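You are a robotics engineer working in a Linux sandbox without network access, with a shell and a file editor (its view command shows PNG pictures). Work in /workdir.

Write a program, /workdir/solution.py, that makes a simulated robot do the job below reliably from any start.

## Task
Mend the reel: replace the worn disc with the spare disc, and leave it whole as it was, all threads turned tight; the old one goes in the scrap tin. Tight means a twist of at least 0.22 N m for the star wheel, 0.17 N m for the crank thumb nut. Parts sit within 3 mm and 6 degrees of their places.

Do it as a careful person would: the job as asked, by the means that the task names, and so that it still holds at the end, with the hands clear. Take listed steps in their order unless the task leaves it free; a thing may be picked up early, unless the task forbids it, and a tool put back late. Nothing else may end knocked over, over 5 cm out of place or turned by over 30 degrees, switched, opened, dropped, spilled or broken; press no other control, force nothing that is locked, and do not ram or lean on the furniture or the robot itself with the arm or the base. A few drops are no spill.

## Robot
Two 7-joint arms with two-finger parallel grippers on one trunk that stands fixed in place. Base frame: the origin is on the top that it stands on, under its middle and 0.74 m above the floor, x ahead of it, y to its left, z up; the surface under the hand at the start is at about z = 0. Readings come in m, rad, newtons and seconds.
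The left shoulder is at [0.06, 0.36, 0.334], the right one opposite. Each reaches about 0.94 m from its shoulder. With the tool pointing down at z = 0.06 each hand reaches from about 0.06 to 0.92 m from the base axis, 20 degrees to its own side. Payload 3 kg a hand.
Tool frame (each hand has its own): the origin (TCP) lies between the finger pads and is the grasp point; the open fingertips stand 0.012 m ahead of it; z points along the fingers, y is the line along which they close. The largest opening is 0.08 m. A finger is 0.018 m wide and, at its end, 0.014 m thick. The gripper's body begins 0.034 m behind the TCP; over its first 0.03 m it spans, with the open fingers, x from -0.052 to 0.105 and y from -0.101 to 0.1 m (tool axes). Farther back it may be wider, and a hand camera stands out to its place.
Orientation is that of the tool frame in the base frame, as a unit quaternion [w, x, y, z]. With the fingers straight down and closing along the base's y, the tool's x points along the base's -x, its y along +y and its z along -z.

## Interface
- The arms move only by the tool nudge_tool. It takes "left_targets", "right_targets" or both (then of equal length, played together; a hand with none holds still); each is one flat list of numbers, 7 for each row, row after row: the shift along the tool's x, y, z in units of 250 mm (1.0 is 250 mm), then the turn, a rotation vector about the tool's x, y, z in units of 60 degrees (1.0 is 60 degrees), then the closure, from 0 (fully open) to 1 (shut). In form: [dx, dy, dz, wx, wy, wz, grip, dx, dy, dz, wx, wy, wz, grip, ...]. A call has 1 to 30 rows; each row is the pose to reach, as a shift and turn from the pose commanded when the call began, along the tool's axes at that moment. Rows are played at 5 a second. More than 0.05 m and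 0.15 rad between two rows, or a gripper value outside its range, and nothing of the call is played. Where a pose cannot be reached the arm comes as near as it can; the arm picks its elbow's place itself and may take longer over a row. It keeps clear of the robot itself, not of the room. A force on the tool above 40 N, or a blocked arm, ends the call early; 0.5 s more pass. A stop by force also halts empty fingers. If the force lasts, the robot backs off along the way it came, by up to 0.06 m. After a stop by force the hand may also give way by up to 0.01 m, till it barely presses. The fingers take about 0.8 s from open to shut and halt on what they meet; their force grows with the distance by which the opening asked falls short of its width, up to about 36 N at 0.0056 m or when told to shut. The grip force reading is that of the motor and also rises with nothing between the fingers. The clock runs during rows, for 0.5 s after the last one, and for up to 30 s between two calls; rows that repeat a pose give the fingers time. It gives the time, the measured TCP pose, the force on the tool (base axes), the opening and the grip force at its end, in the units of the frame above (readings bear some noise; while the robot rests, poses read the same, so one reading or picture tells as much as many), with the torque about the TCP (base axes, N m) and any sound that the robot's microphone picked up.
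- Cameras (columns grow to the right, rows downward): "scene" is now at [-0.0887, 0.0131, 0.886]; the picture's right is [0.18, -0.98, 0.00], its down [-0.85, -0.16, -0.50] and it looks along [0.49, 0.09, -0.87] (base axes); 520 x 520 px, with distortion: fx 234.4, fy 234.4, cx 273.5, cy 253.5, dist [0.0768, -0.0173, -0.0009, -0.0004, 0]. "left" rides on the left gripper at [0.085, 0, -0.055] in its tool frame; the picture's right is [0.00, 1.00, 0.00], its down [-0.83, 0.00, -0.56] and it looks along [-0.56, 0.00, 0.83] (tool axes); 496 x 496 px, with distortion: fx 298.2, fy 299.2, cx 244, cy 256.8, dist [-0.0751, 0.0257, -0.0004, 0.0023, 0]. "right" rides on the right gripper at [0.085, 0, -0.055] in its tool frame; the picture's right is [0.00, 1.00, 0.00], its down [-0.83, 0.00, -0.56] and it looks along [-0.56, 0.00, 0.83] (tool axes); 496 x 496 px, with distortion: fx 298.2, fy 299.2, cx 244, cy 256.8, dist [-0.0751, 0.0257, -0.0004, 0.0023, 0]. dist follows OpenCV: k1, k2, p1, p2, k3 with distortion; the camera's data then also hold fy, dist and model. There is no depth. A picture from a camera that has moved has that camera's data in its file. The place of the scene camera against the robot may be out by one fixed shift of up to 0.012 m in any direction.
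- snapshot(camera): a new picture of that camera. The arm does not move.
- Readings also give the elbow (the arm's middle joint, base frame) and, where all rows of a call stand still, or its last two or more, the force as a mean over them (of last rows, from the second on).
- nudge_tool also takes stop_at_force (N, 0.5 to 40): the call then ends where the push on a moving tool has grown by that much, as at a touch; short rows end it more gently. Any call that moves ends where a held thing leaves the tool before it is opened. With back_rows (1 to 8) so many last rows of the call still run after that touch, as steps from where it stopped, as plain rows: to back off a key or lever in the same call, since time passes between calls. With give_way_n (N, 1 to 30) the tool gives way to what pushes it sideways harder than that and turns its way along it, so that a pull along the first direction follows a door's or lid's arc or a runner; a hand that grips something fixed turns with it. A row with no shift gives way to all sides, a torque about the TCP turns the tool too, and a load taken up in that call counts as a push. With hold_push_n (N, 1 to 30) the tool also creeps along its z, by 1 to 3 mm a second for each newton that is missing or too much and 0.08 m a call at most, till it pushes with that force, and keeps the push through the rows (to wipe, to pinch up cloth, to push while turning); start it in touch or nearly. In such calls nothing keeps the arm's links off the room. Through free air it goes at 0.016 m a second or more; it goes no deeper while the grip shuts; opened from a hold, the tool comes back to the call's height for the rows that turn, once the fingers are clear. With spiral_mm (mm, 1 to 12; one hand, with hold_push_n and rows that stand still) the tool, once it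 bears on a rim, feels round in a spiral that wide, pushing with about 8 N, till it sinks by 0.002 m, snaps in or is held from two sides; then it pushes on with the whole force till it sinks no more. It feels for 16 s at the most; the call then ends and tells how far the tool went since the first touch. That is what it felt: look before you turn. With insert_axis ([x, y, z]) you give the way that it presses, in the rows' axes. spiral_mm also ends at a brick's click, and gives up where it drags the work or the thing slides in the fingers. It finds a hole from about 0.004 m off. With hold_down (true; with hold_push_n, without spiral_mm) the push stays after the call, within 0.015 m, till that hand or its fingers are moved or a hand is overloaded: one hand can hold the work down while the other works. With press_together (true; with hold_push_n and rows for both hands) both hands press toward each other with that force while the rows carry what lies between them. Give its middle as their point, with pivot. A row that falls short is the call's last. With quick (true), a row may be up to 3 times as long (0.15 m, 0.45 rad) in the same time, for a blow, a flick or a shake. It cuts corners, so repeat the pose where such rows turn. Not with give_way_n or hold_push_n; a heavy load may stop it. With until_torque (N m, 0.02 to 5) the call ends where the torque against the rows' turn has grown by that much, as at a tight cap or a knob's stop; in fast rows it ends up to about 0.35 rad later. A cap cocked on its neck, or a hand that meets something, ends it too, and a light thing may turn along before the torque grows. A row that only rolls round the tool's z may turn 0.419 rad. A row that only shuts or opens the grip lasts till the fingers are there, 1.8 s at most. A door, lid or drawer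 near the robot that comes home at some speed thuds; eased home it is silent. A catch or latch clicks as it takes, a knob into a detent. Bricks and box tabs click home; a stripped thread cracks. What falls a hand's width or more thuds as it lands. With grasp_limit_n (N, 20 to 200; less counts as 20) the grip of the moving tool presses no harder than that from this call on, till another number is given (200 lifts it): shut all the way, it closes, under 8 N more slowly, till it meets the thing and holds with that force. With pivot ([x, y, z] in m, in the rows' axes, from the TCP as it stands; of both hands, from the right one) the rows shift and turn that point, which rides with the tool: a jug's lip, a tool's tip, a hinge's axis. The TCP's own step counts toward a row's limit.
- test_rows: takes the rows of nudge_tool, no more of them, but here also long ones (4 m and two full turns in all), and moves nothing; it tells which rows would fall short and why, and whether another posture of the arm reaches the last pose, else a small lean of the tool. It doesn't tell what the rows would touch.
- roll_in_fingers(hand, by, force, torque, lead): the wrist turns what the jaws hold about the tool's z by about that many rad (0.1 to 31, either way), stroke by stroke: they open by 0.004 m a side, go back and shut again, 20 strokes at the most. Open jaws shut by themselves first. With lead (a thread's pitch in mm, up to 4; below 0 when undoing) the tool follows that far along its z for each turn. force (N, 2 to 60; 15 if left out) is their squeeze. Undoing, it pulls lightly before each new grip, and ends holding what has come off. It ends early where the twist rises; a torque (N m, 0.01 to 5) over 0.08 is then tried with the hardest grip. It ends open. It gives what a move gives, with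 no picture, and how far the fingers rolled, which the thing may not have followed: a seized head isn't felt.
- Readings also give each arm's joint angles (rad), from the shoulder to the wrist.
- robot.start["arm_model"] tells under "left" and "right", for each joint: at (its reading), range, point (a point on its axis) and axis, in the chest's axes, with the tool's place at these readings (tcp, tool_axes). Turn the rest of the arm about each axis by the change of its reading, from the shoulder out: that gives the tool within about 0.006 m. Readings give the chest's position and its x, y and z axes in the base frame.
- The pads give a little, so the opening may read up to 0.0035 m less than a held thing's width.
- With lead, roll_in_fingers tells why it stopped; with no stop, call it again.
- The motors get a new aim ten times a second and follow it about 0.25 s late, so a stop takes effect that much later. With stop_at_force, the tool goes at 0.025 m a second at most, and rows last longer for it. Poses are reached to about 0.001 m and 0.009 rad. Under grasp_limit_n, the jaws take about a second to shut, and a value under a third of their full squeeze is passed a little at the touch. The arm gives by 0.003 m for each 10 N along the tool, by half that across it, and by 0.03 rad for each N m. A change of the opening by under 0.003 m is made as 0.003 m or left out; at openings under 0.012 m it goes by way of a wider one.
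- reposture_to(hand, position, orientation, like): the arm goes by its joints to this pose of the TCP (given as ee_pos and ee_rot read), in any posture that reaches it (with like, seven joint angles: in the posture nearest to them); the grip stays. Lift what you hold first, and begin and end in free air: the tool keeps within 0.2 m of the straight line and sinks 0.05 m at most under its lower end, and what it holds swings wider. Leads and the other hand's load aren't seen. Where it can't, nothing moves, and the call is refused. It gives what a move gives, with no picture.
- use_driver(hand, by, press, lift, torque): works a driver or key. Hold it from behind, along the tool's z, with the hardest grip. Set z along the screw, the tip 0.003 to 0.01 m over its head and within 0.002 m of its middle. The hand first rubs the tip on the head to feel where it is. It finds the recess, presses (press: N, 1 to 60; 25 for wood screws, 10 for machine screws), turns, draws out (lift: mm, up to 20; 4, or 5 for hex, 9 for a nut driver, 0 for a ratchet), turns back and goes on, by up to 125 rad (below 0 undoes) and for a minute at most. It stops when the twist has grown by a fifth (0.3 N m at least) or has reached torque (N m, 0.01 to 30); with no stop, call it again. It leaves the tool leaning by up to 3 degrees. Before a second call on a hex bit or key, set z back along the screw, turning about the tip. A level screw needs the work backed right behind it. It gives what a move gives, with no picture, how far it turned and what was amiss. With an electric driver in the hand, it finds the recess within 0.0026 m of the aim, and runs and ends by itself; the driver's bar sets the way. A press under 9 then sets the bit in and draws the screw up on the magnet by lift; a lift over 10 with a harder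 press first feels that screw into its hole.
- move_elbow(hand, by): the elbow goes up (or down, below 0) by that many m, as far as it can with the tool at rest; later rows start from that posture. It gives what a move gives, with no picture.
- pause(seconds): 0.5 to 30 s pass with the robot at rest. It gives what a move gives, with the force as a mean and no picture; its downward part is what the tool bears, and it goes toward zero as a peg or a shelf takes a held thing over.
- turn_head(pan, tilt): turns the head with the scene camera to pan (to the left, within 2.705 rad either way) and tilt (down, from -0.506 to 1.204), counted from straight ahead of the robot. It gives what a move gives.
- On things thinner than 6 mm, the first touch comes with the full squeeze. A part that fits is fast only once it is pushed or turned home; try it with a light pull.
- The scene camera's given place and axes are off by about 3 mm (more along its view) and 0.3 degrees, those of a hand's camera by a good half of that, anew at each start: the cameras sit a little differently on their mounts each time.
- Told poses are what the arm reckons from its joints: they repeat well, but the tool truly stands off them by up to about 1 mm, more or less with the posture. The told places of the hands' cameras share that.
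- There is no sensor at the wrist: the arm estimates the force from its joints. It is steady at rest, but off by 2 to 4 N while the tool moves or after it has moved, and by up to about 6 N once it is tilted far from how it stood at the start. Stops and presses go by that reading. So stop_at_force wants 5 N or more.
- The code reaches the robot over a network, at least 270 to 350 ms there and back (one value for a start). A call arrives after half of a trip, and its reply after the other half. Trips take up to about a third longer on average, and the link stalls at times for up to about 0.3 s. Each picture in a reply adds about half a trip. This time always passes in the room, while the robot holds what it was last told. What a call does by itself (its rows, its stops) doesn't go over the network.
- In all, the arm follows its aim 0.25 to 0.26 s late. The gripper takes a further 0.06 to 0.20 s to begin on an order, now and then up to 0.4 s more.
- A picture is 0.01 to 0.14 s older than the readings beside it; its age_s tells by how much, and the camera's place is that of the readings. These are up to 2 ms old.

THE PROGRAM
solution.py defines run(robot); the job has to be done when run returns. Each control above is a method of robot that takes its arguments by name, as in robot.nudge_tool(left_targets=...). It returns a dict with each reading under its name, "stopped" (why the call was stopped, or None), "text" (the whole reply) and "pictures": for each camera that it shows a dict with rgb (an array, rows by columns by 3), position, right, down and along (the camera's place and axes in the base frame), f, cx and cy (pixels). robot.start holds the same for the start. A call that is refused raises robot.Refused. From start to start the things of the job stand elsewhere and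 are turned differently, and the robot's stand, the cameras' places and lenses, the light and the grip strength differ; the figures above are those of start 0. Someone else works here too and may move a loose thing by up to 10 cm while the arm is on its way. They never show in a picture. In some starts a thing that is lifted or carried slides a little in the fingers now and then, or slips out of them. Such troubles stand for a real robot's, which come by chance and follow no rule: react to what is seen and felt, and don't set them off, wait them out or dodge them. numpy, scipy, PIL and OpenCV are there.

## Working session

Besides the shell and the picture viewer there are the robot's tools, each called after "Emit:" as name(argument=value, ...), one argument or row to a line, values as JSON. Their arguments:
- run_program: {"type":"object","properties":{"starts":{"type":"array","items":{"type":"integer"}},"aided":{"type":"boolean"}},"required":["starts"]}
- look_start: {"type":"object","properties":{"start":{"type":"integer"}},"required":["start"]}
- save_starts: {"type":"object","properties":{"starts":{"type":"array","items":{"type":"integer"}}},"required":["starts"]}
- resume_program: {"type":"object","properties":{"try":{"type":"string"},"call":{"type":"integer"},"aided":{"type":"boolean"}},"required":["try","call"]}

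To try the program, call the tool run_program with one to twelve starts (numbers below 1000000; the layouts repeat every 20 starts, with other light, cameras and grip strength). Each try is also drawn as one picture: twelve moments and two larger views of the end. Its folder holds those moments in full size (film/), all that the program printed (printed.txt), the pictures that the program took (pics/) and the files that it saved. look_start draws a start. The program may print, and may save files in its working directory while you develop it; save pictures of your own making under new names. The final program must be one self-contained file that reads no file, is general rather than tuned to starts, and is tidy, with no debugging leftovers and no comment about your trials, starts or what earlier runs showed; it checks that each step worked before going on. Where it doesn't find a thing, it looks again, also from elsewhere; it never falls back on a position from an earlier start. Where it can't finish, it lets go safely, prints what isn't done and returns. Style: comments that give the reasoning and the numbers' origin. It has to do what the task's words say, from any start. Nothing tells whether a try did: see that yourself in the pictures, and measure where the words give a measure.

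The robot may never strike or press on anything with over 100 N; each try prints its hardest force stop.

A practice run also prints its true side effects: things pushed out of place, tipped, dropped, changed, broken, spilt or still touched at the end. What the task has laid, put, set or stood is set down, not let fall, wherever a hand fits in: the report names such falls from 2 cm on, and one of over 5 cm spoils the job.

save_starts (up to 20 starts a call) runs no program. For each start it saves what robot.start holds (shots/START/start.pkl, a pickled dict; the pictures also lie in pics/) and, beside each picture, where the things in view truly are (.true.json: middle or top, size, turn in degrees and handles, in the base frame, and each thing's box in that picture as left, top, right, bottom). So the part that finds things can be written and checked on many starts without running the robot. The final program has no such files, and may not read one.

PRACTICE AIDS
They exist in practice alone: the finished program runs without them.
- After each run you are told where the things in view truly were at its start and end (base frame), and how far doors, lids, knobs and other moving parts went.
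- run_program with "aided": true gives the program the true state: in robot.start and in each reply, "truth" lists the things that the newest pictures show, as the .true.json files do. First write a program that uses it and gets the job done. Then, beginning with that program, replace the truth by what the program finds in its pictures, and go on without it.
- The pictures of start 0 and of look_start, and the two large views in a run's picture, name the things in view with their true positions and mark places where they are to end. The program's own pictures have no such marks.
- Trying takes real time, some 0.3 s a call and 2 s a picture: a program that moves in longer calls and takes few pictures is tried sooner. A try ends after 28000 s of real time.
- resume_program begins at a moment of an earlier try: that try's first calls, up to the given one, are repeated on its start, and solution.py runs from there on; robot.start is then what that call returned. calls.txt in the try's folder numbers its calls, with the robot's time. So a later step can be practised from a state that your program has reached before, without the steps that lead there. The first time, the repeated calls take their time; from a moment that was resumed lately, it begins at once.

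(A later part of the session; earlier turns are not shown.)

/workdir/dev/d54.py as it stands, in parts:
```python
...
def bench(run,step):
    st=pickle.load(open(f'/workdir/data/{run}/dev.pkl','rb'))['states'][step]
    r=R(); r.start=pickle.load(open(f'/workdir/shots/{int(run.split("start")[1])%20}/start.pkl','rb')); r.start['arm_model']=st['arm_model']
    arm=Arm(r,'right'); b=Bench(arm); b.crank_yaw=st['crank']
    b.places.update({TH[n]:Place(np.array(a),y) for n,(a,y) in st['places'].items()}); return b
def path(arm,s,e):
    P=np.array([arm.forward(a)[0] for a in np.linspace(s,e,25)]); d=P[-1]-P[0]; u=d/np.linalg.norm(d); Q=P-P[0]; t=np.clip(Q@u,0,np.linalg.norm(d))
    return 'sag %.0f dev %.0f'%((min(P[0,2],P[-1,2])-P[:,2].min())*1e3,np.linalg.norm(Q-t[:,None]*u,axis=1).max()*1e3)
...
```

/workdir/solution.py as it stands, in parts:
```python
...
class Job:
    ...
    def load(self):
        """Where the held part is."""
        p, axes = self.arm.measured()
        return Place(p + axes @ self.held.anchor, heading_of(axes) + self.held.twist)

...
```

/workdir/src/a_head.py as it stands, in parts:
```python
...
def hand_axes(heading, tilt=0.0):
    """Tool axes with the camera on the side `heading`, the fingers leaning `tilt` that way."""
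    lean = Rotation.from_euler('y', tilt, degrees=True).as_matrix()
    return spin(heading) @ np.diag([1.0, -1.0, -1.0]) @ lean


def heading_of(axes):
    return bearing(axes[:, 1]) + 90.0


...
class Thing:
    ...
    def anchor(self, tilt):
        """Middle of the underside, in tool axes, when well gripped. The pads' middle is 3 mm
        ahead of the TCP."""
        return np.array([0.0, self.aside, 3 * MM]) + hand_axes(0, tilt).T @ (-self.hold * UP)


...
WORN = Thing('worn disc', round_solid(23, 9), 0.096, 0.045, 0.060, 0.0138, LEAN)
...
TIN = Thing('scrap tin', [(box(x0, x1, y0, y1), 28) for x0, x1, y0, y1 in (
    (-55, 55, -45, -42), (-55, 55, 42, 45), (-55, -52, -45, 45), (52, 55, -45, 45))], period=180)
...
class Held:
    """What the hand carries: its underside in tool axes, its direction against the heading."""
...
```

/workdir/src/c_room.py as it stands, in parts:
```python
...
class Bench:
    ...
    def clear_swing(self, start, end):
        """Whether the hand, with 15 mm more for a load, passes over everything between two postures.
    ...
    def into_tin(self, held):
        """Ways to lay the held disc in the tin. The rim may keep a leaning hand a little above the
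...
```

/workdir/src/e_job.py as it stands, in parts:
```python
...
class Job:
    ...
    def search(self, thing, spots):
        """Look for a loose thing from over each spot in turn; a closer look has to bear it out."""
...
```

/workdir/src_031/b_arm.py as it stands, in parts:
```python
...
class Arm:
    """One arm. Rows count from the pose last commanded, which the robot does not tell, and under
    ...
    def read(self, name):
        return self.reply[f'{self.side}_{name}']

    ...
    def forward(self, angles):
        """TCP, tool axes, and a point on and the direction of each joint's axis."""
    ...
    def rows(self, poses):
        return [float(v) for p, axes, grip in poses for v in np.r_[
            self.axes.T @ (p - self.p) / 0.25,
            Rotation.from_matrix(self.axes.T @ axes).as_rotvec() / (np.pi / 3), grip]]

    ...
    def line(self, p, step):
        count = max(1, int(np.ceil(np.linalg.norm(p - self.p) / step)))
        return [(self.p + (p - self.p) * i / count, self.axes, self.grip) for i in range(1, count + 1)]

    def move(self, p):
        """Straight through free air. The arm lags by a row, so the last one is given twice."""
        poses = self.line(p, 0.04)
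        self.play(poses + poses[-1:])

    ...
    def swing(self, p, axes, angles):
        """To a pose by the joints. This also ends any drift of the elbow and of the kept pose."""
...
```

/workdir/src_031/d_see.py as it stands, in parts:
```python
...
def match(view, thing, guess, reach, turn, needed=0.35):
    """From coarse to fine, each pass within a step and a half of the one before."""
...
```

```bash
cd /workdir; ls dev data runs; cat dev/build.py; cat dev/harness.py 2>/dev/null; cat dev/keep.sh
```

```text
data:
029_start18
029_start29
029_start34
029_start7
031_start40
031_start41
031_start45
031_start55
032_start40
033_start42
033_start43
033_start44
033_start46
033_start47
033_start49
033_start51
033_start54
033_start58
033_start59
033_start61
033_start65

dev:
build.py
cam.py
d45.py
d54.py
d55.py
ds.py
e1.py
e10.py
e11.py
e12.py
e13.py
e14.py
e15.py
e16.py
e17.py
e18.py
e19.py
e2.py
e3.py
e4.py
e5.py
e6.py
e7.py
e8.py
e9.py
harness.py
keep.sh
lib0.py
lib1.py
lint.py
mkexp.py
mont.py
plan_test.py
shifts.pkl
slides.py
stub.py
t18.py
t_arm.py
t_over.py
tq.py
tq2.py
v1.py
v10.py
v11.py
v12.py
v13.py
v14.py
v2.py
v3.py
v4.py
v5.py
v6.py
v7.py
v8.py
v9.py
vlib.py

runs:
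002_start1
003_start0
004_start0
005_start0
006_start0
007_start0
008_start0
009_start0
010_start0
011_start0
012_start0
013_start0
014_start0
015_start0
016_start0
017_start0
018_start0
019_start0
020_start0
021_start0
022_start0
023_start0
024_start0
025_start0
026_start0
027_start0
028_start1
028_start15
028_start5
028_start9
029_start18
029_start29
029_start34
029_start7
030_start7
031_start40
031_start41
031_start45
031_start55
032_start40
033_start42
033_start43
033_start44
033_start46
033_start47
033_start49
033_start51
033_start54
033_start58
033_start59
033_start61
033_start65
"""build.py MODE [run step]: MODE dev | final"""
import sys,pickle,glob
S='/workdir/src/'; D='/workdir/dev/'; mode=sys.argv[1]; rd=lambda f: open(f).read()
out='\n\n\n'.join(rd(S+f).strip('\n') for f in ('a_head.py','b_arm.py','c_room.py','d_see.py','e_job.py'))+'\n'
res='None'
if len(sys.argv)>2:
    d=glob.glob(f'/workdir/data/{sys.argv[2]}')[0]; st=pickle.load(open(d+'/dev.pkl','rb'))['states'][int(sys.argv[3])]; res=repr(st); print(d,'call',st['call'])
if mode=='dev': out+=f'\nRESUME = {res}\n'+rd(D+'harness.py')
open('/workdir/solution.py','w').write(out)


# ---- dev harness
import pickle, traceback, time
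NAMES = {NUT: 'crank thumb nut', CRANK: 'reel crank', STAR: 'star wheel', SLEEVE: 'spacer sleeve', COVER: 'drag cover', PLATE: 'pressure plate',
         WORN: 'worn disc', SPARE: 'spare disc', TIN: 'troll scrap', LEAFLET: 'leaflet', REEL: 'drag cover'}
class Dev: truth = {}; known = {}; queries = []; snaps = 0; job = None; log = None; low = {}; hand = None
def true_place(thing, T):
    t = T.get(NAMES[thing]) or (T.get('scrap tin') if thing is TIN else None)
    if not t: return None
    c = np.array(t.get('centre', t.get('top')), float); yaw = t['yaw']
    c -= spin(yaw) @ [{CRANK: 0.0125, STAR: 0.00235}.get(thing, 0), 0, 0]
    c[2] = (t.get('foot_top_z') or [0])[0] if thing not in (REEL, TIN, LEAFLET) else 0
    return Place(c, yaw)
def err(thing, place):
    tp = true_place(thing, Dev.truth) or thing in (REEL, LEAFLET) and true_place(thing, Dev.known)
    if not tp or not place: return f'true {tp and tp.at}'
    return f'err {((place.at - tp.at) * 1e3).round(1)} {wrap(place.yaw - tp.yaw, thing.period or 1e-9):.1f} tilt {(Dev.truth.get(NAMES[thing]) or {}).get("tilt")}'
def note(view, thing, guess, reach, turn, kind, score, place):
    tp = true_place(thing, Dev.truth); j = Dev.job
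    Dev.queries.append(dict(snap=Dev.snaps, kind=kind, thing=thing.name, guess=guess and (guess.at.copy(), guess.yaw), reach=reach, turn=turn, score=score, found=place and (place.at.copy(), place.yaw),
        true=tp and (tp.at, tp.yaw), truth=Dev.truth, hand=(*j.arm.measured(), j.arm.read('opening')), held=j.held and (j.held.part.name, j.held.anchor.copy(), j.held.twist, j.held.tilt),
        shift=np.median(j.camera_shifts or [np.zeros(3)], axis=0), places={t.name: (p.at.copy(), p.yaw) for t, p in j.places.items() if p}))
def find(view, thing, guess, reach, turn, least=FOUND):
    score, place = match(view, thing, guess, reach, turn); note(view, thing, guess, reach, turn, 'near', score, place)
    line = f'    find {thing.name} snap {Dev.snaps} score {score:.2f} moved {((place.at - guess.at) * 1e3).round(1)[:2]} {wrap(place.yaw - guess.yaw):.1f} {err(thing, place)}'
    Dev.log.write(line + '\n')
    if score <= least or thing is LEAFLET: print(line)
    else: Dev.low[thing.name] = min(Dev.low.get(thing.name, 1), round(score, 2))
    return place if score > least else None
_anywhere, _candidates = find_anywhere, candidates
def candidates(view, thing, spots, reach):
    Dev.found = _candidates(view, thing, spots, reach); return Dev.found
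def find_anywhere(view, thing):
    place = _anywhere(view, thing); note(view, thing, None, None, None, 'any', Dev.found[0][0] if Dev.found else 0, place)
    line = f'    anywhere {thing.name} snap {Dev.snaps} {[round(s, 2) for s, _ in Dev.found[:3]]} {np.round(view.colour(bodies_of(thing, Dev.found[0][1])), 2) if Dev.found else ""} {err(thing, place)}'
    Dev.log.write(line + '\n'); print(line); return place
class Spy:
    def __init__(s, robot): s.r = robot; s.start = robot.start; s.Refused = robot.Refused; s.n = 0; s.log = Dev.log = open('trace.txt', 'w'); s.ymin = 0; s.t = 0; s.spirals = 0
    def __getattr__(s, name):
        f = getattr(s.r, name)
        def call(**kw):
            try: rep = f(**kw)
            except s.r.Refused as e:
                s.log.write(f'REFUSED {name} {e}\n'); print('  REFUSED', name, str(e)[:200]); raise
            s.n += 1; s.spirals += 'spiral_mm' in kw
            if rep.get('stopped') and 'left the tool' in rep['stopped']: print('  SLIP', s.n, np.round(rep['right_ee_pos'], 3), name)
            if name == 'snapshot':
                Dev.snaps += 1; Dev.truth = {t['name']: t for t in rep.get('truth', [])}; Dev.known.update(Dev.truth)
            who = '/'.join(fr.name for fr in traceback.extract_stack()[-6:-1] if fr.name not in ('play', 'call', 'run', 'mend', 'carry_out', '<genexpr>'))
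            if 'right_ee_pos' in rep:
                g = lambda v, k=1, n=1: ' '.join('%.*f' % (n, x * k) for x in v)
                w, x, y, z = rep['right_ee_rot']; R = Rotation.from_quat([x, y, z, w]).as_matrix(); s.ymin = min(s.ymin, rep['right_elbow'][1])
                s.log.write(f"{s.n} t{rep['t']:.0f} {who} p {g(rep['right_ee_pos'], 1000)} h {heading_of(R):.1f} F {g(rep['right_force'])} Tz {rep['right_torque'][2]} w {rep['right_opening'] * 1000:.1f} ff {rep['right_finger_force']}"
                            + (f" q {g(rep['right_joint angles'], 1, 2)}" if name == 'reposture_to' or 'rise' in who else '') + f" {(rep.get('stopped') or '')[-110:]} {rep.get('sound') or ''}\n")
                if rep.get('sound'): print('  SOUND', s.n, rep['sound'])
                s.t = rep['t']
            else: s.log.write(f"{s.n} {who} {name} {rep['text'][:160] if name == 'test_rows' else Dev.snaps}\n")
            s.log.flush()
            return rep
        return call
class DevJob(Job):
    states = {}; i = -1
    def survey(job):
        if not RESUME:
            super().survey(); print('shifts', (np.array(job.camera_shifts) * 1e3).round(1).tolist(), 'shaft', (job.shaft * 1e3).round(2), 'crank', round(job.bench.crank_yaw, 1), {t.name: err(t, job.places[t]) for t in (SPARE,)}); return
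        things = {t.name: t for t in NAMES}; job.i = RESUME['step'] - 1
        job.places.update({things[n]: Place(np.array(a), y) for n, (a, y) in RESUME['places'].items()})
        job.arm.p, job.arm.axes, job.arm.grip, job.ceiling, job.camera_shifts = np.array(RESUME['p']), np.array(RESUME['axes']), RESUME['grip'], RESUME['ceiling'], RESUME['shifts']
        job.settled = [things[n] for n in RESUME['settled']]; job.bench.crank_yaw = RESUME['crank']; job.way = Approach(np.zeros(3), np.eye(3), None, None, 0)
    def next_step(job):
        todo = super().next_step(); job.i += 1; r = job.robot
        if not job.held: job.states[job.i] = dict(places={t.name: (p.at.tolist(), float(p.yaw)) for t, p in job.places.items()}, p=job.arm.p.tolist(), axes=job.arm.axes.tolist(), grip=float(job.arm.grip), ceiling=float(job.ceiling),
            shifts=np.array(job.camera_shifts).tolist(), crank=job.bench.crank_yaw, settled=[p.name for p in job.settled], step=job.i, call=r.n + (RESUME['call'] if RESUME else 0), arm_model=r.start['arm_model'])
        line = f'{job.i} {todo and todo[0].__name__} {todo and todo[1].name} c{r.n} t{r.t:.0f} sp{r.spirals}'
        Dev.log.write(f'STEP {line} shaft {(job.shaft[:2] * 1000).round(2)}\n'); job.steps.append(line)
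        return todo
    def released_twist(job, part):
        t = super().released_twist(part); print(f'  twist {part.name} {t:.2f} to seat {job.turn_to_seat(part):.0f} call {job.robot.n}'); return t
    def recover(job, trouble):
        print('  at', job.steps[-1:], 'call', job.robot.n); Dev.log.write(f'TROUBLE {trouble}\n')
        super().recover(trouble)
        print('  recovered', job.robot.n, {n: (t.get('centre'), t.get('tilt')) for n, t in Dev.known.items() if t.get('tilt')})
def run(robot):
    np.set_printoptions(suppress=True); robot = Spy(robot); Dev.known.update({t['name']: t for t in robot.start.get('truth', [])}); Dev.truth = dict(Dev.known)
    if RESUME: robot.start = dict(robot.start, arm_model=RESUME['arm_model'])
    job = Dev.job = DevJob(robot); job.steps = []; t0 = time.process_time()
    try: job.carry_out()
    except Exception: print(traceback.format_exc()[-1200:])
    print('END', job.steps[-1:], 'calls', robot.n, 't', robot.t, 'cpu', round(time.process_time() - t0), 'elbow y', robot.ymin, 'shaft', REEL in job.places and (job.shaft[:2] * 1e3).round(2), 'low', Dev.low)
    pickle.dump(dict(queries=Dev.queries, states=job.states), open('dev.pkl', 'wb'))
#!/bin/bash
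# copy the pictures of runs into data/
for d in /workdir/runs/$1_*; do n=$(basename $d); mkdir -p /workdir/data/$n; cp -r $d/pics $d/dev.pkl $d/trace.txt $d/printed.txt /workdir/data/$n/ 2>/dev/null; done; du -sh /workdir/data
```

```bash
cd /workdir; grep -H "left the tool" runs/0{28,29,30,31,32,33}_*/trace.txt | cut -c1-230; echo; grep -n -B3 -A3 REFUSED data/033_start54/trace.txt | cut -c1-260 | head -60; cat dev/d54.py; cat dev/ds.py | head -50
```

```text
runs/028_start15/trace.txt:372 t786 go_to_reel/go_over/rise/move p 538.5 -361.0 221.8 h 69.6 F -2.9 0.2 2.2 Tz 0.09 w 2.9 ff 0.1 q -0.18 -0.02 -0.02 2.48 1.08 0.90 0.93 stopped in row 5 (right hand): the held thing left the tool; 
runs/028_start9/trace.txt:339 t724 fit/get/pick_up/move p 641.8 -200.7 56.3 h 150.3 F -2.1 1.6 0.0 Tz 0.03 w 24.9 ff 0.2 stopped in row 2 (right hand): the held thing left the tool; the commanded pose is now the measured one 
runs/029_start29/trace.txt:154 t286 remove/lift_off/feel p 302.3 149.7 203.8 h -89.8 F 0.9 0.7 0.3 Tz -0.14 w 0.0 ff 33.5 stopped in row 8 (right hand): the held thing left the tool; the commanded pose is now the measured one 
runs/031_start41/trace.txt:358 t794 go_to_reel/go_over/rise/move p 540.6 -303.4 185.3 h 129.6 F -1.0 1.3 -0.1 Tz -0.11 w 0.0 ff 14.2 q -0.10 0.34 0.02 2.04 0.53 1.40 0.53 stopped in row 4 (right hand): the held thing left the tool
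runs/031_start41/trace.txt:649 t1341 look_down/look_from/go_over/swing/swing p 347.4 7.8 385.6 h 226.8 F -1.5 2.0 -0.9 Tz 0.28 w 0.0 ff 24.2 q 0.83 0.11 0.06 1.76 0.04 1.86 0.07 stopped (right hand): the held thing left the tool; 
runs/033_start42/trace.txt:165 t335 remove/set_down/move p 700.3 -220.4 130.6 h 240.1 F 0.2 0.6 0.6 Tz -0.04 w 0.0 ff 28.2 stopped in row 7 (right hand): the held thing left the tool; the commanded pose is now the measured one 
runs/033_start49/trace.txt:163 t323 remove/set_down/go_over/swing/swing p 423.0 19.0 345.0 h 214.6 F 3.0 0.8 2.2 Tz -0.06 w 0.0 ff 27.3 q 0.86 -0.08 -0.05 2.13 -0.01 1.09 0.21 stopped (right hand): the held thing left the tool; th
runs/033_start51/trace.txt:241 t541 remove/set_down/go_over/swing/swing p 508.4 -34.8 340.3 h -27.3 F -1.2 -0.6 -0.6 Tz -0.19 w 0.0 ff 32.7 q 0.48 0.01 0.14 2.03 0.01 1.10 -2.04 stopped (right hand): the held thing left the tool; 
runs/033_start59/trace.txt:502 t1161 fit/get/pick_up/move p 471.2 -198.8 53.8 h -58.7 F 0.0 -1.3 -1.6 Tz -0.09 w 0.0 ff 24.7 stopped in row 2 (right hand): the held thing left the tool; the commanded pose is now the measured one 
runs/033_start65/trace.txt:474 t1118 go_to_reel/go_over/rise/move p 540.4 -300.7 340.3 h -60.2 F -0.5 -0.3 -0.2 Tz -0.14 w 0.0 ff 26.3 q 0.09 -0.20 0.03 2.27 0.01 1.07 -1.98 stopped in row 9 (right hand): the held thing left the t

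323-    find worn disc snap 23 score 0.55 moved [0.2 0.1] 0.0 err [-0.5 -0.  -0.3] -0.0 tilt 0
324-STEP 7 scrap worn disc c291 t639 sp1 shaft [549.45   1.99]
325-292 t641 scrap/go_over/rise/move p 548.3 3.1 339.9 h -45.0 F -1.2 1.0 1.0 Tz -0.13 w 44.6 ff 41.8 q 0.81 0.21 0.04 1.87 -0.84 1.26 -1.15  
326:REFUSED reposture_to it found no way there; nothing moved
327-293 t647 scrap/set_down/go_over/swing/swing p 640.2 -262.4 339.4 h 100.3 F -1.9 2.3 1.2 Tz -0.26 w 44.6 ff 41.9 q -0.03 0.22 -0.03 1.84 0.78 1.38 1.06  
328-294 scrap/set_down/go_over/can_reach test_rows every row is in reach
329-295 t650 scrap/set_down/move p 640.4 -261.8 61.2 h 99.8 F -1.7 0.4 3.0 Tz -0.22 w 44.6 ff 42.3  
--
349-    find worn disc snap 27 score 0.61 moved [ 0.3 -0.2] 0.0 err [0.2 0.1 0. ] -0.0 tilt 0
350-311 t678 scrap/pick_up/move p 640.5 -258.7 56.7 h 270.0 F -1.0 -0.5 -1.1 Tz -0.05 w 44.1 ff 42.1  
351-312 t681 scrap/go_over/rise/move p 639.8 -258.8 340.2 h 270.0 F -2.1 -1.1 -0.4 Tz -0.13 w 44.1 ff 41.5 q 0.30 0.21 0.03 1.79 -0.51 1.35 -1.08  
352:REFUSED reposture_to it found no way there; nothing moved
353-313 t684 scrap/set_down/go_over/swing/swing p 640.0 -258.6 339.5 h -79.9 F -0.9 -1.1 0.4 Tz -0.08 w 44.1 ff 41.7 q 0.29 0.16 0.04 1.87 -0.56 1.25 -1.21  
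354-314 scrap/set_down/go_over/can_reach test_rows every row is in reach
355-315 t687 scrap/set_down/move p 640.0 -258.0 61.5 h -79.9 F 0.0 -1.4 -0.9 Tz -0.1 w 44.1 ff 41.9  
from vlib import *
from itertools import islice
np.set_printoptions(suppress=True,precision=2,linewidth=200)
class R: pass
def bench(run,step):
    st=pickle.load(open(f'/workdir/data/{run}/dev.pkl','rb'))['states'][step]
    r=R(); r.start=pickle.load(open(f'/workdir/shots/{int(run.split("start")[1])%20}/start.pkl','rb')); r.start['arm_model']=st['arm_model']
    arm=Arm(r,'right'); b=Bench(arm); b.crank_yaw=st['crank']
    b.places.update({TH[n]:Place(np.array(a),y) for n,(a,y) in st['places'].items()}); return b
def path(arm,s,e):
    P=np.array([arm.forward(a)[0] for a in np.linspace(s,e,25)]); d=P[-1]-P[0]; u=d/np.linalg.norm(d); Q=P-P[0]; t=np.clip(Q@u,0,np.linalg.norm(d))
    return 'sag %.0f dev %.0f'%((min(P[0,2],P[-1,2])-P[:,2].min())*1e3,np.linalg.norm(Q-t[:,None]*u,axis=1).max()*1e3)
if __name__=='__main__':
    b=bench('033_start54',8); del b.places[WORN]
    for tilt,now in ((45,[0.81,0.21,0.04,1.87,-0.84,1.26,-1.15]),(30,[0.30,0.21,0.03,1.79,-0.51,1.35,-1.08]),(15,None),(0,None),(-12,None)):
        ways=list(islice(b.into_tin(Held(WORN,WORN.anchor(tilt),0,tilt)),10)); print('tilt',tilt,len(ways))
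        for w in ways: print('   ',w.above,round(heading_of(w.axes)),w.angles,round(w.ease,2),now and (path(b.arm,np.array(now),w.angles),b.clear_swing(np.array(now),w.angles)))
"""dataset loader"""
import pickle,glob,json,cv2,numpy as np,os
def picture(f):
    f=f.replace('.png','').replace('.json','')
    d=json.load(open(f+'.json')); d['rgb']=cv2.imread(f+'.png')[...,::-1].copy(); d['file']=f; return d
def queries(d):
    fs=[f for f in sorted(glob.glob(d+'/pics/*.png'),key=lambda f:int(os.path.basename(f).split('_')[0])) if not os.path.basename(f).startswith('000')]
    qs=pickle.load(open(d+'/dev.pkl','rb'))['queries']
    for q in qs: q['file']=fs[q['snap']-1]
    return qsgrep: runs/030_*/trace.txt: No such file or directory
```

```bash
cd /workdir; for s in 42 44 46; do echo == $s; grep -n -B2 -A1 REFUSED data/033_start$s/trace.txt | cut -c1-200 | head -40; done; grep -c REFUSED data/033*/trace.txt; cat dev/vlib.py; cat dev/mkexp.py
```

```text
== 42
341-STEP 7 scrap worn disc c303 t696 sp1 shaft [549.76   2.25]
342-304 t699 scrap/go_over/rise/move p 548.3 4.0 340.7 h -45.1 F 1.6 1.8 0.5 Tz -0.31 w 44.8 ff 36.2 q 0.80 0.21 0.05 1.86 -0.84 1.27 -1.15  
343:REFUSED reposture_to it found no way there; nothing moved
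344:REFUSED reposture_to it found no way there; nothing moved
345:REFUSED reposture_to it found no way there; nothing moved
346:REFUSED reposture_to it found no way there; nothing moved
347:REFUSED reposture_to it found no way there; nothing moved
348:REFUSED reposture_to it found no way there; nothing moved
349:REFUSED reposture_to it found no way there; nothing moved
350:REFUSED reposture_to it found no way there; nothing moved
351:REFUSED reposture_to it found no way there; nothing moved
352:REFUSED reposture_to it found no way there; nothing moved
353-305 t707 scrap/set_down/go_over/swing/swing p 339.9 -17.8 339.9 h -80.0 F 1.2 1.4 0.0 Tz -0.16 w 44.8 ff 35.7 q 0.93 0.06 0.17 2.00 -0.45 1.75 -0.57  
== 44
324-STEP 7 scrap worn disc c291 t678 sp1 shaft [549.65   1.84]
325-292 t681 scrap/go_over/rise/move p 548.4 3.4 340.6 h -45.2 F -1.7 3.9 1.0 Tz -0.04 w 44.7 ff 38.7 q 0.79 0.21 0.07 1.86 -0.84 1.27 -1.15  
326:REFUSED reposture_to it found no way there; nothing moved
327:REFUSED reposture_to it found no way there; nothing moved
328:REFUSED reposture_to it found no way there; nothing moved
329:REFUSED reposture_to it found no way there; nothing moved
330:REFUSED reposture_to it found no way there; nothing moved
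331:REFUSED reposture_to it found no way there; nothing moved
332:REFUSED reposture_to it found no way there; nothing moved
333:REFUSED reposture_to it found no way there; nothing moved
334:REFUSED reposture_to it found no way there; nothing moved
335:REFUSED reposture_to it found no way there; nothing moved
336-293 t689 scrap/set_down/go_over/swing/swing p 682.0 -358.8 340.4 h 220.0 F 1.3 0.0 2.9 Tz 0.1 w 44.7 ff 39.4 q 0.16 0.76 -0.01 0.94 -0.44 2.10 -0.64  
== 46
324-STEP 7 scrap worn disc c291 t676 sp1 shaft [549.65   1.93]
325-292 t678 scrap/go_over/rise/move p 547.8 3.8 340.2 h -45.1 F -1.1 0.5 -0.8 Tz -0.03 w 44.9 ff 43.3 q 0.80 0.21 0.05 1.86 -0.84 1.27 -1.15  
326:REFUSED reposture_to it found no way there; nothing moved
327:REFUSED reposture_to it found no way there; nothing moved
328:REFUSED reposture_to it found no way there; nothing moved
329:REFUSED reposture_to it found no way there; nothing moved
330:REFUSED reposture_to it found no way there; nothing moved
331:REFUSED reposture_to it found no way there; nothing moved
332:REFUSED reposture_to it found no way there; nothing moved
333:REFUSED reposture_to it found no way there; nothing moved
334:REFUSED reposture_to it found no way there; nothing moved
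335:REFUSED reposture_to it found no way there; nothing moved
336-293 t691 scrap/set_down/go_over/swing/swing p 698.9 -361.9 339.5 h 60.0 F -1.8 -0.1 -2.1 Tz -0.11 w 44.9 ff 43.0 q -0.10 0.17 -0.05 1.96 0.96 0.94 1.38  
data/033_start42/trace.txt:10
data/033_start43/trace.txt:1
data/033_start44/trace.txt:10
data/033_start46/trace.txt:10
data/033_start47/trace.txt:0
data/033_start49/trace.txt:0
data/033_start51/trace.txt:0
data/033_start54/trace.txt:2
data/033_start58/trace.txt:0
data/033_start59/trace.txt:0
data/033_start61/trace.txt:4
data/033_start65/trace.txt:0
import sys; sys.path.insert(0,'/workdir/dev')
from ds import *
from mont import mont
S='/workdir/src/'
exec(''.join(open(S+f).read()+'\n' for f in ('a_head.py','b_arm.py','c_room.py','d_see.py')),globals())
TH={t.name:t for t in (*STACK,SPARE,TIN,REEL,LEAFLET)}
def view_of(q,shift=np.zeros(3)):
    v=View(picture(q['file']),q['hand'][1]@shift if q['hand'] else 0)
    if q['hand']: v=v.without(b for piece in FINGER for b in on_both_fingers(piece,*q['hand']))
    return v
def overlay(v,bodies,size=330,text='',margin=12,edges=False):
    pts,_=v.outline(bodies,3); px=v.project(pts); allp=np.clip(v.project(np.vstack(bodies)),0,v.rgb.shape[0]); lo,hi=allp.min(0)-margin,allp.max(0)+margin; c=(lo+hi)/2; k=size/(hi-lo).max()
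    M=np.array([[k,0,size/2-k*c[0]],[0,k,size/2-k*c[1]]]); src=(255*(v.rgb[...,::-1]/255.)**0.65).astype(np.uint8)
    if edges: src=np.repeat((255*np.linalg.norm(v.edges,axis=2)).astype(np.uint8)[...,None],3,2)
    src[v.open==0]=src[v.open==0]*0.75+(40,0,0)
    im=cv2.warpAffine(src,M,(size,size),flags=cv2.INTER_CUBIC)
    for p in px*k+M[:,2]: cv2.circle(im,(int(p[0]*16),int(p[1]*16)),14,(0,255,0),-1,cv2.LINE_AA,4)
    cv2.putText(im,text,(2,12),0,0.42,(0,255,255),1); return im
"""mkexp.py FILE: head + arm + experiment"""
import sys,pickle
rd=lambda f: open(f).read()
am=pickle.load(open('/workdir/shots/%s/start.pkl'%(sys.argv[2] if len(sys.argv)>2 else 0),'rb'))['arm_model']
pre='''
def mk(robot):
    robot.start = dict(robot.start, arm_model=%r)
    return Arm(robot, 'right')
def show(A, tag):
    r = A.reply; g = lambda v, k=1, n=1: ' '.join('%%.*f' %% (n, x * k) for x in v)
    print(f"{tag} t{r['t']:.1f} p {g(r['right_ee_pos'], 1000)} cmd {g(A.p, 1000)} F {g(r['right_force'])} Tz {r['right_torque'][2]} w {r['right_opening']*1000:.1f} {(r['stopped'] or '')[:130]}")
def tr(robot, name):
    for t in robot.snapshot(camera='right').get('truth', []):
        if name in t['name']: print('   ', t['name'], t.get('centre'), t['yaw'], t.get('tilt'))
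''' % am
open('/workdir/solution.py','w').write(rd('/workdir/src/a_head.py')+'\n\n'+rd('/workdir/src/b_arm.py')+pre+rd(sys.argv[1]))
```

```bash
cd /workdir/dev; cat > d56.py <<'EOF'
from d54 import *
out=[]
for run,now in (('033_start42',[0.80,0.21,0.05,1.86,-0.84,1.27,-1.15]),('033_start44',[0.79,0.21,0.07,1.86,-0.84,1.27,-1.15]),('033_start46',[0.80,0.21,0.05,1.86,-0.84,1.27,-1.15]),('033_start54',[0.81,0.21,0.04,1.87,-0.84,1.26,-1.15])):
    b=bench(run,8); b.places.pop(WORN,None); print(run,b.places[TIN])
    ways=list(islice(b.into_tin(Held(WORN,WORN.anchor(45),0,45)),10))
    for w in ways[:4]: print('   ',w.above,round(heading_of(w.axes)),w.angles,round(w.ease,2),(path(b.arm,np.array(now),w.angles),b.clear_swing(np.array(now),w.angles)))
    w=ways[0]; out.append((w.above.tolist(),w.axes.tolist(),w.angles.tolist()))
print(b.arm.limits)
pickle.dump(out,open('ways.pkl','wb'))
EOF
python d56.py; grep -n -B2 -A2 REFUSED ../data/033_start{43,61}/trace.txt | cut -c1-220
```

```text
033_start42 Place(at=array([ 0.75, -0.05,  0.  ]), yaw=-8.221414941447659)
    [ 0.75 -0.04  0.34] 92 [ 0.28  0.59 -0.    1.34  0.85  1.14  1.48] 0.6 ('sag 44 dev 47', True)
    [ 0.75 -0.05  0.34] 82 [ 0.3   0.51 -0.    1.49  0.89  0.97  1.55] 0.53 ('sag 44 dev 47', True)
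    [ 0.75 -0.04  0.34] 92 [ 0.28  0.59 -0.    1.34  0.85  1.14  1.48] 0.6 ('sag 44 dev 47', True)
    [ 0.75 -0.05  0.34] 82 [ 0.3   0.51 -0.    1.49  0.89  0.97  1.55] 0.53 ('sag 44 dev 47', True)
033_start44 Place(at=array([0.71, 0.05, 0.  ]), yaw=11.160950261882249)
    [0.71 0.05 0.34] 101 [ 0.41  0.65 -0.    1.25  0.84  1.19  1.48] 0.6 ('sag 44 dev 47', True)
    [0.71 0.06 0.34] 101 [ 0.42  0.66 -0.    1.24  0.84  1.19  1.49] 0.58 ('sag 44 dev 47', True)
    [0.71 0.06 0.34] 91 [ 0.45  0.58 -0.    1.38  0.87  1.    1.58] 0.5 ('sag 43 dev 51', True)
    [0.71 0.05 0.34] 101 [ 0.41  0.65 -0.    1.25  0.84  1.19  1.48] 0.6 ('sag 44 dev 47', True)
033_start46 Place(at=array([ 0.72, -0.01,  0.  ]), yaw=-12.070351170903647)
    [ 0.72 -0.01  0.34] 78 [ 0.39  0.43 -0.    1.62  0.92  0.83  1.61] 0.47 ('sag 44 dev 50', True)
    [ 0.72 -0.    0.34] 78 [ 0.4   0.44 -0.    1.6   0.92  0.82  1.62] 0.45 ('sag 43 dev 51', True)
    [ 0.72 -0.01  0.34] 78 [ 0.39  0.43 -0.    1.62  0.92  0.83  1.61] 0.47 ('sag 44 dev 50', True)
    [ 0.72 -0.    0.34] 78 [ 0.4   0.44 -0.    1.6   0.92  0.82  1.62] 0.45 ('sag 43 dev 51', True)
033_start54 Place(at=array([ 0.88, -0.13,  0.  ]), yaw=-3.4922117121085883)
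    [ 0.88 -0.13  0.34] 67 [ 0.2   0.86 -0.06  0.94  0.83  1.02  1.81] 0.26 ('sag 38 dev 53', True)
[[-2.86  2.86]
 [-1.73  1.73]
 [-2.86  2.86]
 [ 0.1   3.04]
 [-2.86  2.86]
 [-0.58  3.12]
 [-3.65  2.08]]
../data/033_start43/trace.txt-243-    find star wheel snap 15 score 0.51 moved [-0.6  0.4] -1.3 err [-1.   0.6  0.8] -0.5 tilt 0
../data/033_start43/trace.txt-244-224 t524 set_down/go_over/rise/move p 351.0 95.6 339.6 h -0.1 F 0.3 -0.8 -2.2 Tz -0.17 w 45.5 ff 34.6 q -0.59 0.32 1.70 2.07 -0.35 1.14 -1.88  
../data/033_start43/trace.txt:245:REFUSED reposture_to it found no way there; nothing moved
../data/033_start43/trace.txt-246-225 t530 remove/set_down/go_over/swing/swing p 484.0 -318.9 340.1 h 100.3 F 0.0 -0.6 -2.0 Tz 0.08 w 45.1 ff 33.0 q 0.07 -0.37 0.02 2.44 0.01 1.07 1.48  
../data/033_start43/trace.txt-247-226 remove/set_down/go_over/can_reach test_rows every row is in reach
--
../data/033_start61/trace.txt-330-STEP 7 scrap worn disc c296 t654 sp2 shaft [549.75   2.47]
../data/033_start61/trace.txt-331-297 t656 scrap/go_over/rise/move p 548.0 3.8 340.5 h -45.0 F 0.2 2.7 1.0 Tz -0.26 w 44.8 ff 35.5 q 0.81 0.21 0.05 1.86 -0.84 1.27 -1.15  
../data/033_start61/trace.txt:332:REFUSED reposture_to it found no way there; nothing moved
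../data/033_start61/trace.txt:333:REFUSED reposture_to it found no way there; nothing moved
../data/033_start61/trace.txt:334:REFUSED reposture_to it found no way there; nothing moved
../data/033_start61/trace.txt:335:REFUSED reposture_to it found no way there; nothing moved
../data/033_start61/trace.txt-336-298 t663 scrap/set_down/go_over/swing/swing p 640.6 -322.4 340.0 h 99.9 F -3.4 1.2 1.1 Tz 0.06 w 44.8 ff 36.1 q -0.13 0.24 -0.04 1.81 0.75 1.46 1.00  
../data/033_start61/trace.txt-337-299 scrap/set_down/go_over/can_reach test_rows every row is in reach
```

```bash
cd /workdir/dev; cat > d57.py <<'EOF'
from d54 import *
b=bench('033_start54',8); b.places.pop(WORN,None); W={}
for tilt in (45,30,15,0,-12):
    ways=list(islice(b.into_tin(Held(WORN,WORN.anchor(tilt),0,tilt)),10)); print(tilt,len(ways))
    for w in ways[:3]: print('   ',w.p,w.above,round(heading_of(w.axes)),w.angles,round(w.ease,2))
    if ways: w=ways[0]; W[tilt]=(w.above.tolist(),w.axes.tolist(),w.angles.tolist(),w.p.tolist())
w42=pickle.load(open('ways.pkl','rb'))[0]
open('e20.py','w').write(f'''
W={W!r}; W42={w42!r}
def legs(A,p,axes,angles,depth=2):
    if A.swing(p,axes,angles): print('  ok',np.round(p,3),A.read('joint angles'),A.reply['t']); return True
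    print('  refused',np.round(p,3),np.round(angles,2))
    if not depth: return False
    mid=(np.array(A.read('joint angles'))+angles)/2
    return legs(A,*A.forward(mid)[:2],mid,depth-1) and legs(A,p,axes,angles,depth-1)
def run(robot):
    np.set_printoptions(suppress=True)
    Arm(robot,'left').move(np.array([0.30,0.50,0.45]))
    A=Arm(robot,'right')
    def home():
        legs(A,np.array([0.5483,0.0031,0.34]),hand_axes(-45,45),np.array([0.81,0.21,0.04,1.87,-0.84,1.26,-1.15]))
    home(); print('42'); legs(A,*map(np.array,W42))
    for tilt,(above,axes,angles,p) in W.items():
        print('tilt',tilt); home()
        if legs(A,np.array(above),np.array(axes),np.array(angles)):
            print(robot.test_rows(right_targets=A.rows(A.line(np.array(p),0.04)))['text'][:400])
        else:
            print(robot.test_rows(right_targets=A.rows([(np.array(above),np.array(axes),0.0)]))['text'][:600])
''')
EOF
python d57.py; cat ../src/a_head.py ../src/b_arm.py e20.py > ../solution.py
```

```text
45 1
    [ 0.88 -0.13  0.03] [ 0.88 -0.13  0.34] 67 [ 0.2   0.86 -0.06  0.94  0.83  1.02  1.81] 0.26
30 1
    [ 0.88 -0.13  0.03] [ 0.88 -0.13  0.22] 67 [ 0.26  1.05 -0.12  0.82  0.63  1.03  1.93] 0.03
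15 0
0 0
-12 0
```

Emit:
run_program(
  starts=[54],
  aided=true,
)

```text
start 54: the program ran to its end; ended at 31 s after 9 calls; force stops 0; side effects: none; picture: runs/034_start54/film.png
truly, at the start (base frame, m): spare disc middle [0.745, 0.009, 0.005], turned -89.0 degrees; drag cover middle [0.55, 0.002, 0.115], turned 0.0 degrees; spacer sleeve middle [0.55, 0.002, 0.141], turned 0.0 degrees; reel crank middle [0.563, 0.002, 0.18], turned 0.0 degrees; star wheel middle [0.552, 0.002, 0.154], turned 0.0 degrees; crank thumb nut middle [0.55, 0.002, 0.177], turned 0.0 degrees; troll scrap top [0.879, -0.131, 0.004], turned 176.0 degrees; leaflet middle [0.546, 0.27, 0.133], turned -7.0 degrees
truly, at the end (base frame, m): spare disc middle [0.745, 0.009, 0.005], turned -89.0 degrees; drag cover middle [0.55, 0.002, 0.115], turned 0.0 degrees; spacer sleeve middle [0.55, 0.002, 0.141], turned 0.0 degrees; reel crank middle [0.563, 0.002, 0.18], turned 0.0 degrees; star wheel middle [0.552, 0.002, 0.154], turned 0.0 degrees; crank thumb nut middle [0.55, 0.002, 0.177], turned 0.0 degrees; troll scrap top [0.879, -0.131, 0.004], turned 176.0 degrees; scrap tin middle [0.879, -0.131, 0.014], turned 176.0 degrees
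  ok [0.548 0.003 0.34 ] [0.77, 0.215, 0.087, 1.862, -0.85, 1.278, -1.155] 6.0
42
  ok [ 0.75 -0.04  0.34] [0.295, 0.588, -0.016, 1.347, 0.866, 1.143, 1.473] 10.5
tilt 45
  ok [0.548 0.003 0.34 ] [0.78, 0.208, 0.075, 1.869, -0.848, 1.267, -1.147] 15.1
  ok [ 0.879 -0.133  0.34 ] [0.185, 0.857, -0.037, 0.946, 0.813, 1.007, 1.817] 20.1
every row is in reach
tilt 30
  ok [0.548 0.003 0.34 ] [0.763, 0.213, 0.094, 1.864, -0.852, 1.278, -1.15] 25.3
  ok [ 0.88  -0.132  0.22 ] [0.236, 1.052, -0.082, 0.824, 0.585, 1.026, 1.937] 30.5
every row is in reach
```

```bash
cd /workdir/dev; cat > d58.py <<'EOF'
from d54 import *
import re
def tiltdev(arm,s,e):
    G=np.array([arm.forward(a)[1][2] for a in np.linspace(s,e,25)])
    return np.degrees(np.arccos(np.clip(np.maximum(G@G[0],G@G[-1]),-1,1))).max()
rows=[]
for d in sorted(glob.glob('/workdir/data/033*')):
    b=bench(os.path.basename(d),0); prev=None
    for l in open(d+'/trace.txt'):
        m=re.search(r' w (\S+) ff (\S+) q ((?:\S+ ){7})',l)
        if m:
            q=np.array(m[3].split(),float)
            if prev is not None and 'swing/swing' in l and 'stopped' not in l: rows.append((float(m[2])>10,tiltdev(b.arm,prev,q),path(b.arm,prev,q),d[-2:],l.split()[0]))
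            prev=q
        elif re.match(r'\d+ t',l): prev=None
for held in (True,False):
    r=[x for x in rows if x[0]==held]; print('held',held,len(r))
    for x in sorted(r,key=lambda x:-x[1])[:8]: print('  ',x)
    for x in sorted(r,key=lambda x:-int(x[2].split()[1]))[:5]: print('  s',x)
s=np.array([0.80,0.21,0.05,1.86,-0.84,1.27,-1.15])
for w in pickle.load(open('ways.pkl','rb')): print(tiltdev(b.arm,s,np.array(w[2])))
print(tiltdev(b.arm,np.array([0.30,0.21,0.03,1.79,-0.51,1.35,-1.08]),np.array([0.26,1.05,-0.12,0.82,0.63,1.03,1.93])))
EOF
python d58.py
```

```text
held True 148
   (True, np.float64(40.76145689375574), 'sag 45 dev 48', '46', '293')
   (True, np.float64(39.90479178072576), 'sag 39 dev 40', '46', '276')
   (True, np.float64(39.638036224180404), 'sag 32 dev 38', '61', '264')
   (True, np.float64(39.63019791664788), 'sag 39 dev 40', '46', '385')
   (True, np.float64(36.63987397652431), 'sag 46 dev 50', '42', '288')
   (True, np.float64(36.600188540452095), 'sag 47 dev 50', '42', '370')
   (True, np.float64(35.45926477473205), 'sag 36 dev 38', '61', '387')
   (True, np.float64(31.909101577105872), 'sag 48 dev 61', '46', '364')
  s (True, np.float64(14.838194800822452), 'sag 85 dev 97', '43', '225')
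  s (True, np.float64(12.64808770935925), 'sag 68 dev 79', '59', '224')
  s (True, np.float64(31.909101577105872), 'sag 48 dev 61', '46', '364')
  s (True, np.float64(29.10346117790349), 'sag 47 dev 54', '42', '349')
  s (True, np.float64(36.600188540452095), 'sag 47 dev 50', '42', '370')
held False 272
   (False, np.float64(58.193238065620704), 'sag 1 dev 15', '49', '218')
   (False, np.float64(54.66989276140853), 'sag 2 dev 38', '49', '277')
   (False, np.float64(41.97438926576496), 'sag 2 dev 43', '49', '9')
   (False, np.float64(39.729335452590206), 'sag 38 dev 40', '46', '373')
   (False, np.float64(39.71235218359237), 'sag 38 dev 40', '46', '284')
   (False, np.float64(39.58984743780806), 'sag 30 dev 37', '61', '272')
   (False, np.float64(37.4379351729231), 'sag 15 dev 20', '49', '14')
   (False, np.float64(36.78579662684424), 'sag 47 dev 50', '42', '296')
  s (False, np.float64(29.730028385628543), 'sag 48 dev 52', '46', '267')
  s (False, np.float64(36.78579662684424), 'sag 47 dev 50', '42', '296')
  s (False, np.float64(36.00359480857241), 'sag 47 dev 50', '42', '358')
  s (False, np.float64(29.30982236818477), 'sag 47 dev 52', '46', '394')
  s (False, np.float64(28.4040605438323), 'sag 46 dev 50', '44', '367')
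40.986204031563275
40.6183488709341
46.23097648528064
48.35070845066833
29.980277754710265
```

```bash
cd /workdir/dev; cat v14.py; cat plan_test.py; cat mont.py; cat lint.py
```

```text
from vlib import *
ims=[]
for d,th,n in(('033_start51','sleeve',8),('033_start49','crank',4),('031_start41','crank',4)):
    seen=set(); k=0; Q=[q for q in queries('/workdir/data/'+d) if q['thing']==th and q['true'] and q['true'][0][2]<0.001 and q['true'][0][2]!=0]
    Q.sort(key=lambda q:np.linalg.norm(q['hand'][0]+q['hand'][1]@CAMERA-q['true'][0]))
    for q in Q:
        key=tuple((q['hand'][0]*50).round())
        if key in seen: continue
        seen.add(key); v=view_of(q,q['shift']); c=v.project(q['true'][0]+[0,0,0.01]); r=40 if th=='sleeve' else 70
        if not(0<c[0]<496 and 0<c[1]<496): continue
        M=np.array([[150/r,0,150-150/r*c[0]],[0,150/r,150-150/r*c[1]]]); im=cv2.warpAffine(v.rgb[...,::-1].copy(),M,(300,300),flags=cv2.INTER_CUBIC)
        cv2.putText(im,f"{d[-2:]} s{q['snap']} d{np.linalg.norm(v.eye-q['true'][0]):.2f}",(2,12),0,0.45,(0,255,255),1); ims.append(im); k+=1
        if k==n: break
    print(d,[t for n_,t in Q[0]['truth'].items() if th in n_])
mont(ims,'/workdir/pics/m.png',4,1.0)
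import sys,json,pickle,time
src=''.join(open('/workdir/src/'+f).read() for f in ('a_head.py','b_arm.py','c_room.py'))
exec(src)
class R: pass
LEAF={11:([0.62,0.1,0],-90)}
def layout(s):
    T={}
    for c in ['scene','left','right']:
        for t in json.load(open(f'/workdir/shots/{s}/pics/000_{c}.true.json'))['things']: T[t['name']]=t
    r=R(); r.start=pickle.load(open(f'/workdir/shots/{s}/start.pkl','rb'))
    arm=Arm(r,'right'); b=Bench(arm)
    P=lambda n: Place(np.r_[T[n].get('centre',T[n].get('top'))[:2],0.0],T[n]['yaw'])
    b.places[REEL]=P('crank thumb nut'); b.places[TIN]=P('troll scrap'); b.places[SPARE]=P('spare disc')
    b.places[LEAFLET]=P('leaflet') if 'leaflet' in T else Place(np.array(LEAF[s][0]),LEAF[s][1])
    for p in STACK: b.places[p]=Place(b.places[REEL].at+p.seat*UP,b.places[REEL].yaw)
    return b
def desc(w,arm):
    if w is None: return 'NONE'
    low=arm.posture(w.p,w.axes); m=min(np.min(low-arm.limits[:,0]),np.min(arm.limits[:,1]-low),np.min(w.angles-arm.limits[:,0]),np.min(arm.limits[:,1]-w.angles))
    return 'p %s h %.0f hover %.2f margin %.2f'%(w.p.round(3),heading_of(w.axes),w.above[2],m)
if __name__=='__main__':
  ims=[]
  for s in map(int,sys.argv[1:]):
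    b=layout(s); arm=b.arm; print('==',s); t0=time.time(); ways=[]
    for p in STACK:
        reel=b.places[REEL]
        hs=range(0,360,15) if p is not CRANK else [reel.yaw-b.twist(p)]
        w=next(iter(b.at_reel(p,p.anchor(p.tilt),hs)),None)
        if p in (CRANK,WORN): print(' reel',p.name,desc(w,arm))
        del b.places[p]; held=Held(p,p.anchor(p.tilt),b.twist(p),p.tilt)
        if p is WORN:
            w=next(b.into_tin(held),None); print(' tin',desc(w,arm)); 
            if w is None:
                w=next(b.into_tin(Held(p,p.anchor(0),0,0)),None); print('   tin upright',desc(w,arm))
                print('   via',desc(next(b.parkings(held,0),None),arm))
        else:
            w=next(b.parkings(held,p.tilt),None); print(' park',p.name,desc(w,arm))
            if w: b.places[p]=Place(w.p+w.axes@held.anchor,heading_of(w.axes)+held.twist); b.places[p].at[2]=0
        ways.append(w)
    w=next(b.grips(SPARE,LEAN),None); print(' spare',desc(w,arm))
    if w is None:
        for tilt in (0,30,15,-12):
            w=next(b.grips(SPARE,tilt),None); print('   spare',tilt,desc(w,arm))
            if w: break
        del b.places[SPARE]
        print('   via',desc(next(b.parkings(Held(SPARE,SPARE.anchor(tilt),0,tilt),LEAN),None),arm))
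    ways.append(w)
    print(' look',desc(b.overlooks(b.places[REEL].at,0.48)[0],arm),'| t %.1f'%(time.time()-t0))
    h=b.heights(0).top; im=cv2.applyColorMap(np.clip(h*1500+40,0,255).astype(np.uint8),cv2.COLORMAP_VIRIDIS); im[h<0]=255
    for w in ways[-2:]:
        if w:
            c=b.heights(0).cells(w.p+hand_points(0.06)@w.axes.T); im[c[:,1],c[:,0]]=(0,0,255)
    im=im[170:670,130:680].transpose(1,0,2)[::-1,::-1].copy(); cv2.putText(im,str(s),(5,25),0,1,(0,0,0),2); ims.append(im)
  sys.path.insert(0,'/workdir/dev'); from mont import mont; mont(ims,'/workdir/pics/m.png',5,0.7)
import sys,cv2,numpy as np
def mont(files,out,cols=3,scale=1.0,crop=None,rot=False):
    ims=[]
    for f in files:
        im=cv2.imread(f) if isinstance(f,str) else f
        if crop: im=im[crop[1]:crop[3],crop[0]:crop[2]]
        if rot: im=im[::-1,::-1]
        im=cv2.resize(im,None,fx=scale,fy=scale,interpolation=cv2.INTER_CUBIC)
        if isinstance(f,str): cv2.putText(im,'/'.join(f.split('/')[-3::2]).replace('.png',''),(3,14),0,0.5,(0,255,255),1)
        ims.append(im)
    h=max(i.shape[0] for i in ims); w=max(i.shape[1] for i in ims)
    ims=[np.pad(i,((0,h-i.shape[0]),(0,w-i.shape[1]),(0,0))) for i in ims]
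    while len(ims)%cols: ims.append(np.zeros_like(ims[0]))
    cv2.imwrite(out,np.vstack([np.hstack(ims[i:i+cols]) for i in range(0,len(ims),cols)]))
if __name__=='__main__':
    import argparse
    a=argparse.ArgumentParser(); a.add_argument('files',nargs='+'); a.add_argument('-o',default='/workdir/pics/m.png'); a.add_argument('-c',type=int,default=3); a.add_argument('-s',type=float,default=1); a.add_argument('--crop',type=int,nargs=4); a.add_argument('-r',action='store_true')
    a=a.parse_args(); mont(a.files,a.o,a.c,a.s,a.crop,a.r)
import ast,sys,builtins,symtable,re
src=open('/workdir/solution.py').read(); top=symtable.symtable(src,'s','exec'); G={s.get_name() for s in top.get_symbols() if s.is_assigned() or s.is_imported() or s.is_namespace()}
def walk(t):
    for s in t.get_symbols():
        if s.is_global() and s.is_referenced() and s.get_name() not in G and not hasattr(builtins,s.get_name()): print('undefined',s.get_name(),'in',t.get_name())
    for c in t.get_children(): walk(c)
walk(top)
tree=ast.parse(src); names=[n.name for n in ast.walk(tree) if isinstance(n,(ast.FunctionDef,ast.ClassDef))]+list(G)
for n in sorted(set(names)):
    if len(re.findall(r'\b'+n+r'\b',src))<2 and not n.startswith('__'): print('unused',n)
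defs={n.name for n in ast.walk(tree) if isinstance(n,ast.FunctionDef)}|{n.attr for n in ast.walk(tree) if isinstance(n,ast.Attribute) and isinstance(n.ctx,ast.Store)}|{t.target.id for c in ast.walk(tree) if isinstance(c,ast.ClassDef) for t in c.body if isinstance(t,ast.AnnAssign)}|{'CELL','CORNER','SIZE','ROBOT'}
for n in ast.walk(tree):
    if isinstance(n,ast.Attribute) and (isinstance(n.value,ast.Name) and n.value.id in('self','arm','view','held') or isinstance(n.value,ast.Attribute) and n.value.attr in('arm','bench','held')) and n.attr not in defs: print('attr?',n.attr,n.lineno)
for i,l in enumerate(src.split('\n'),1):
    if len(l)>120 and 'Dev' not in src: print('long',i)
```

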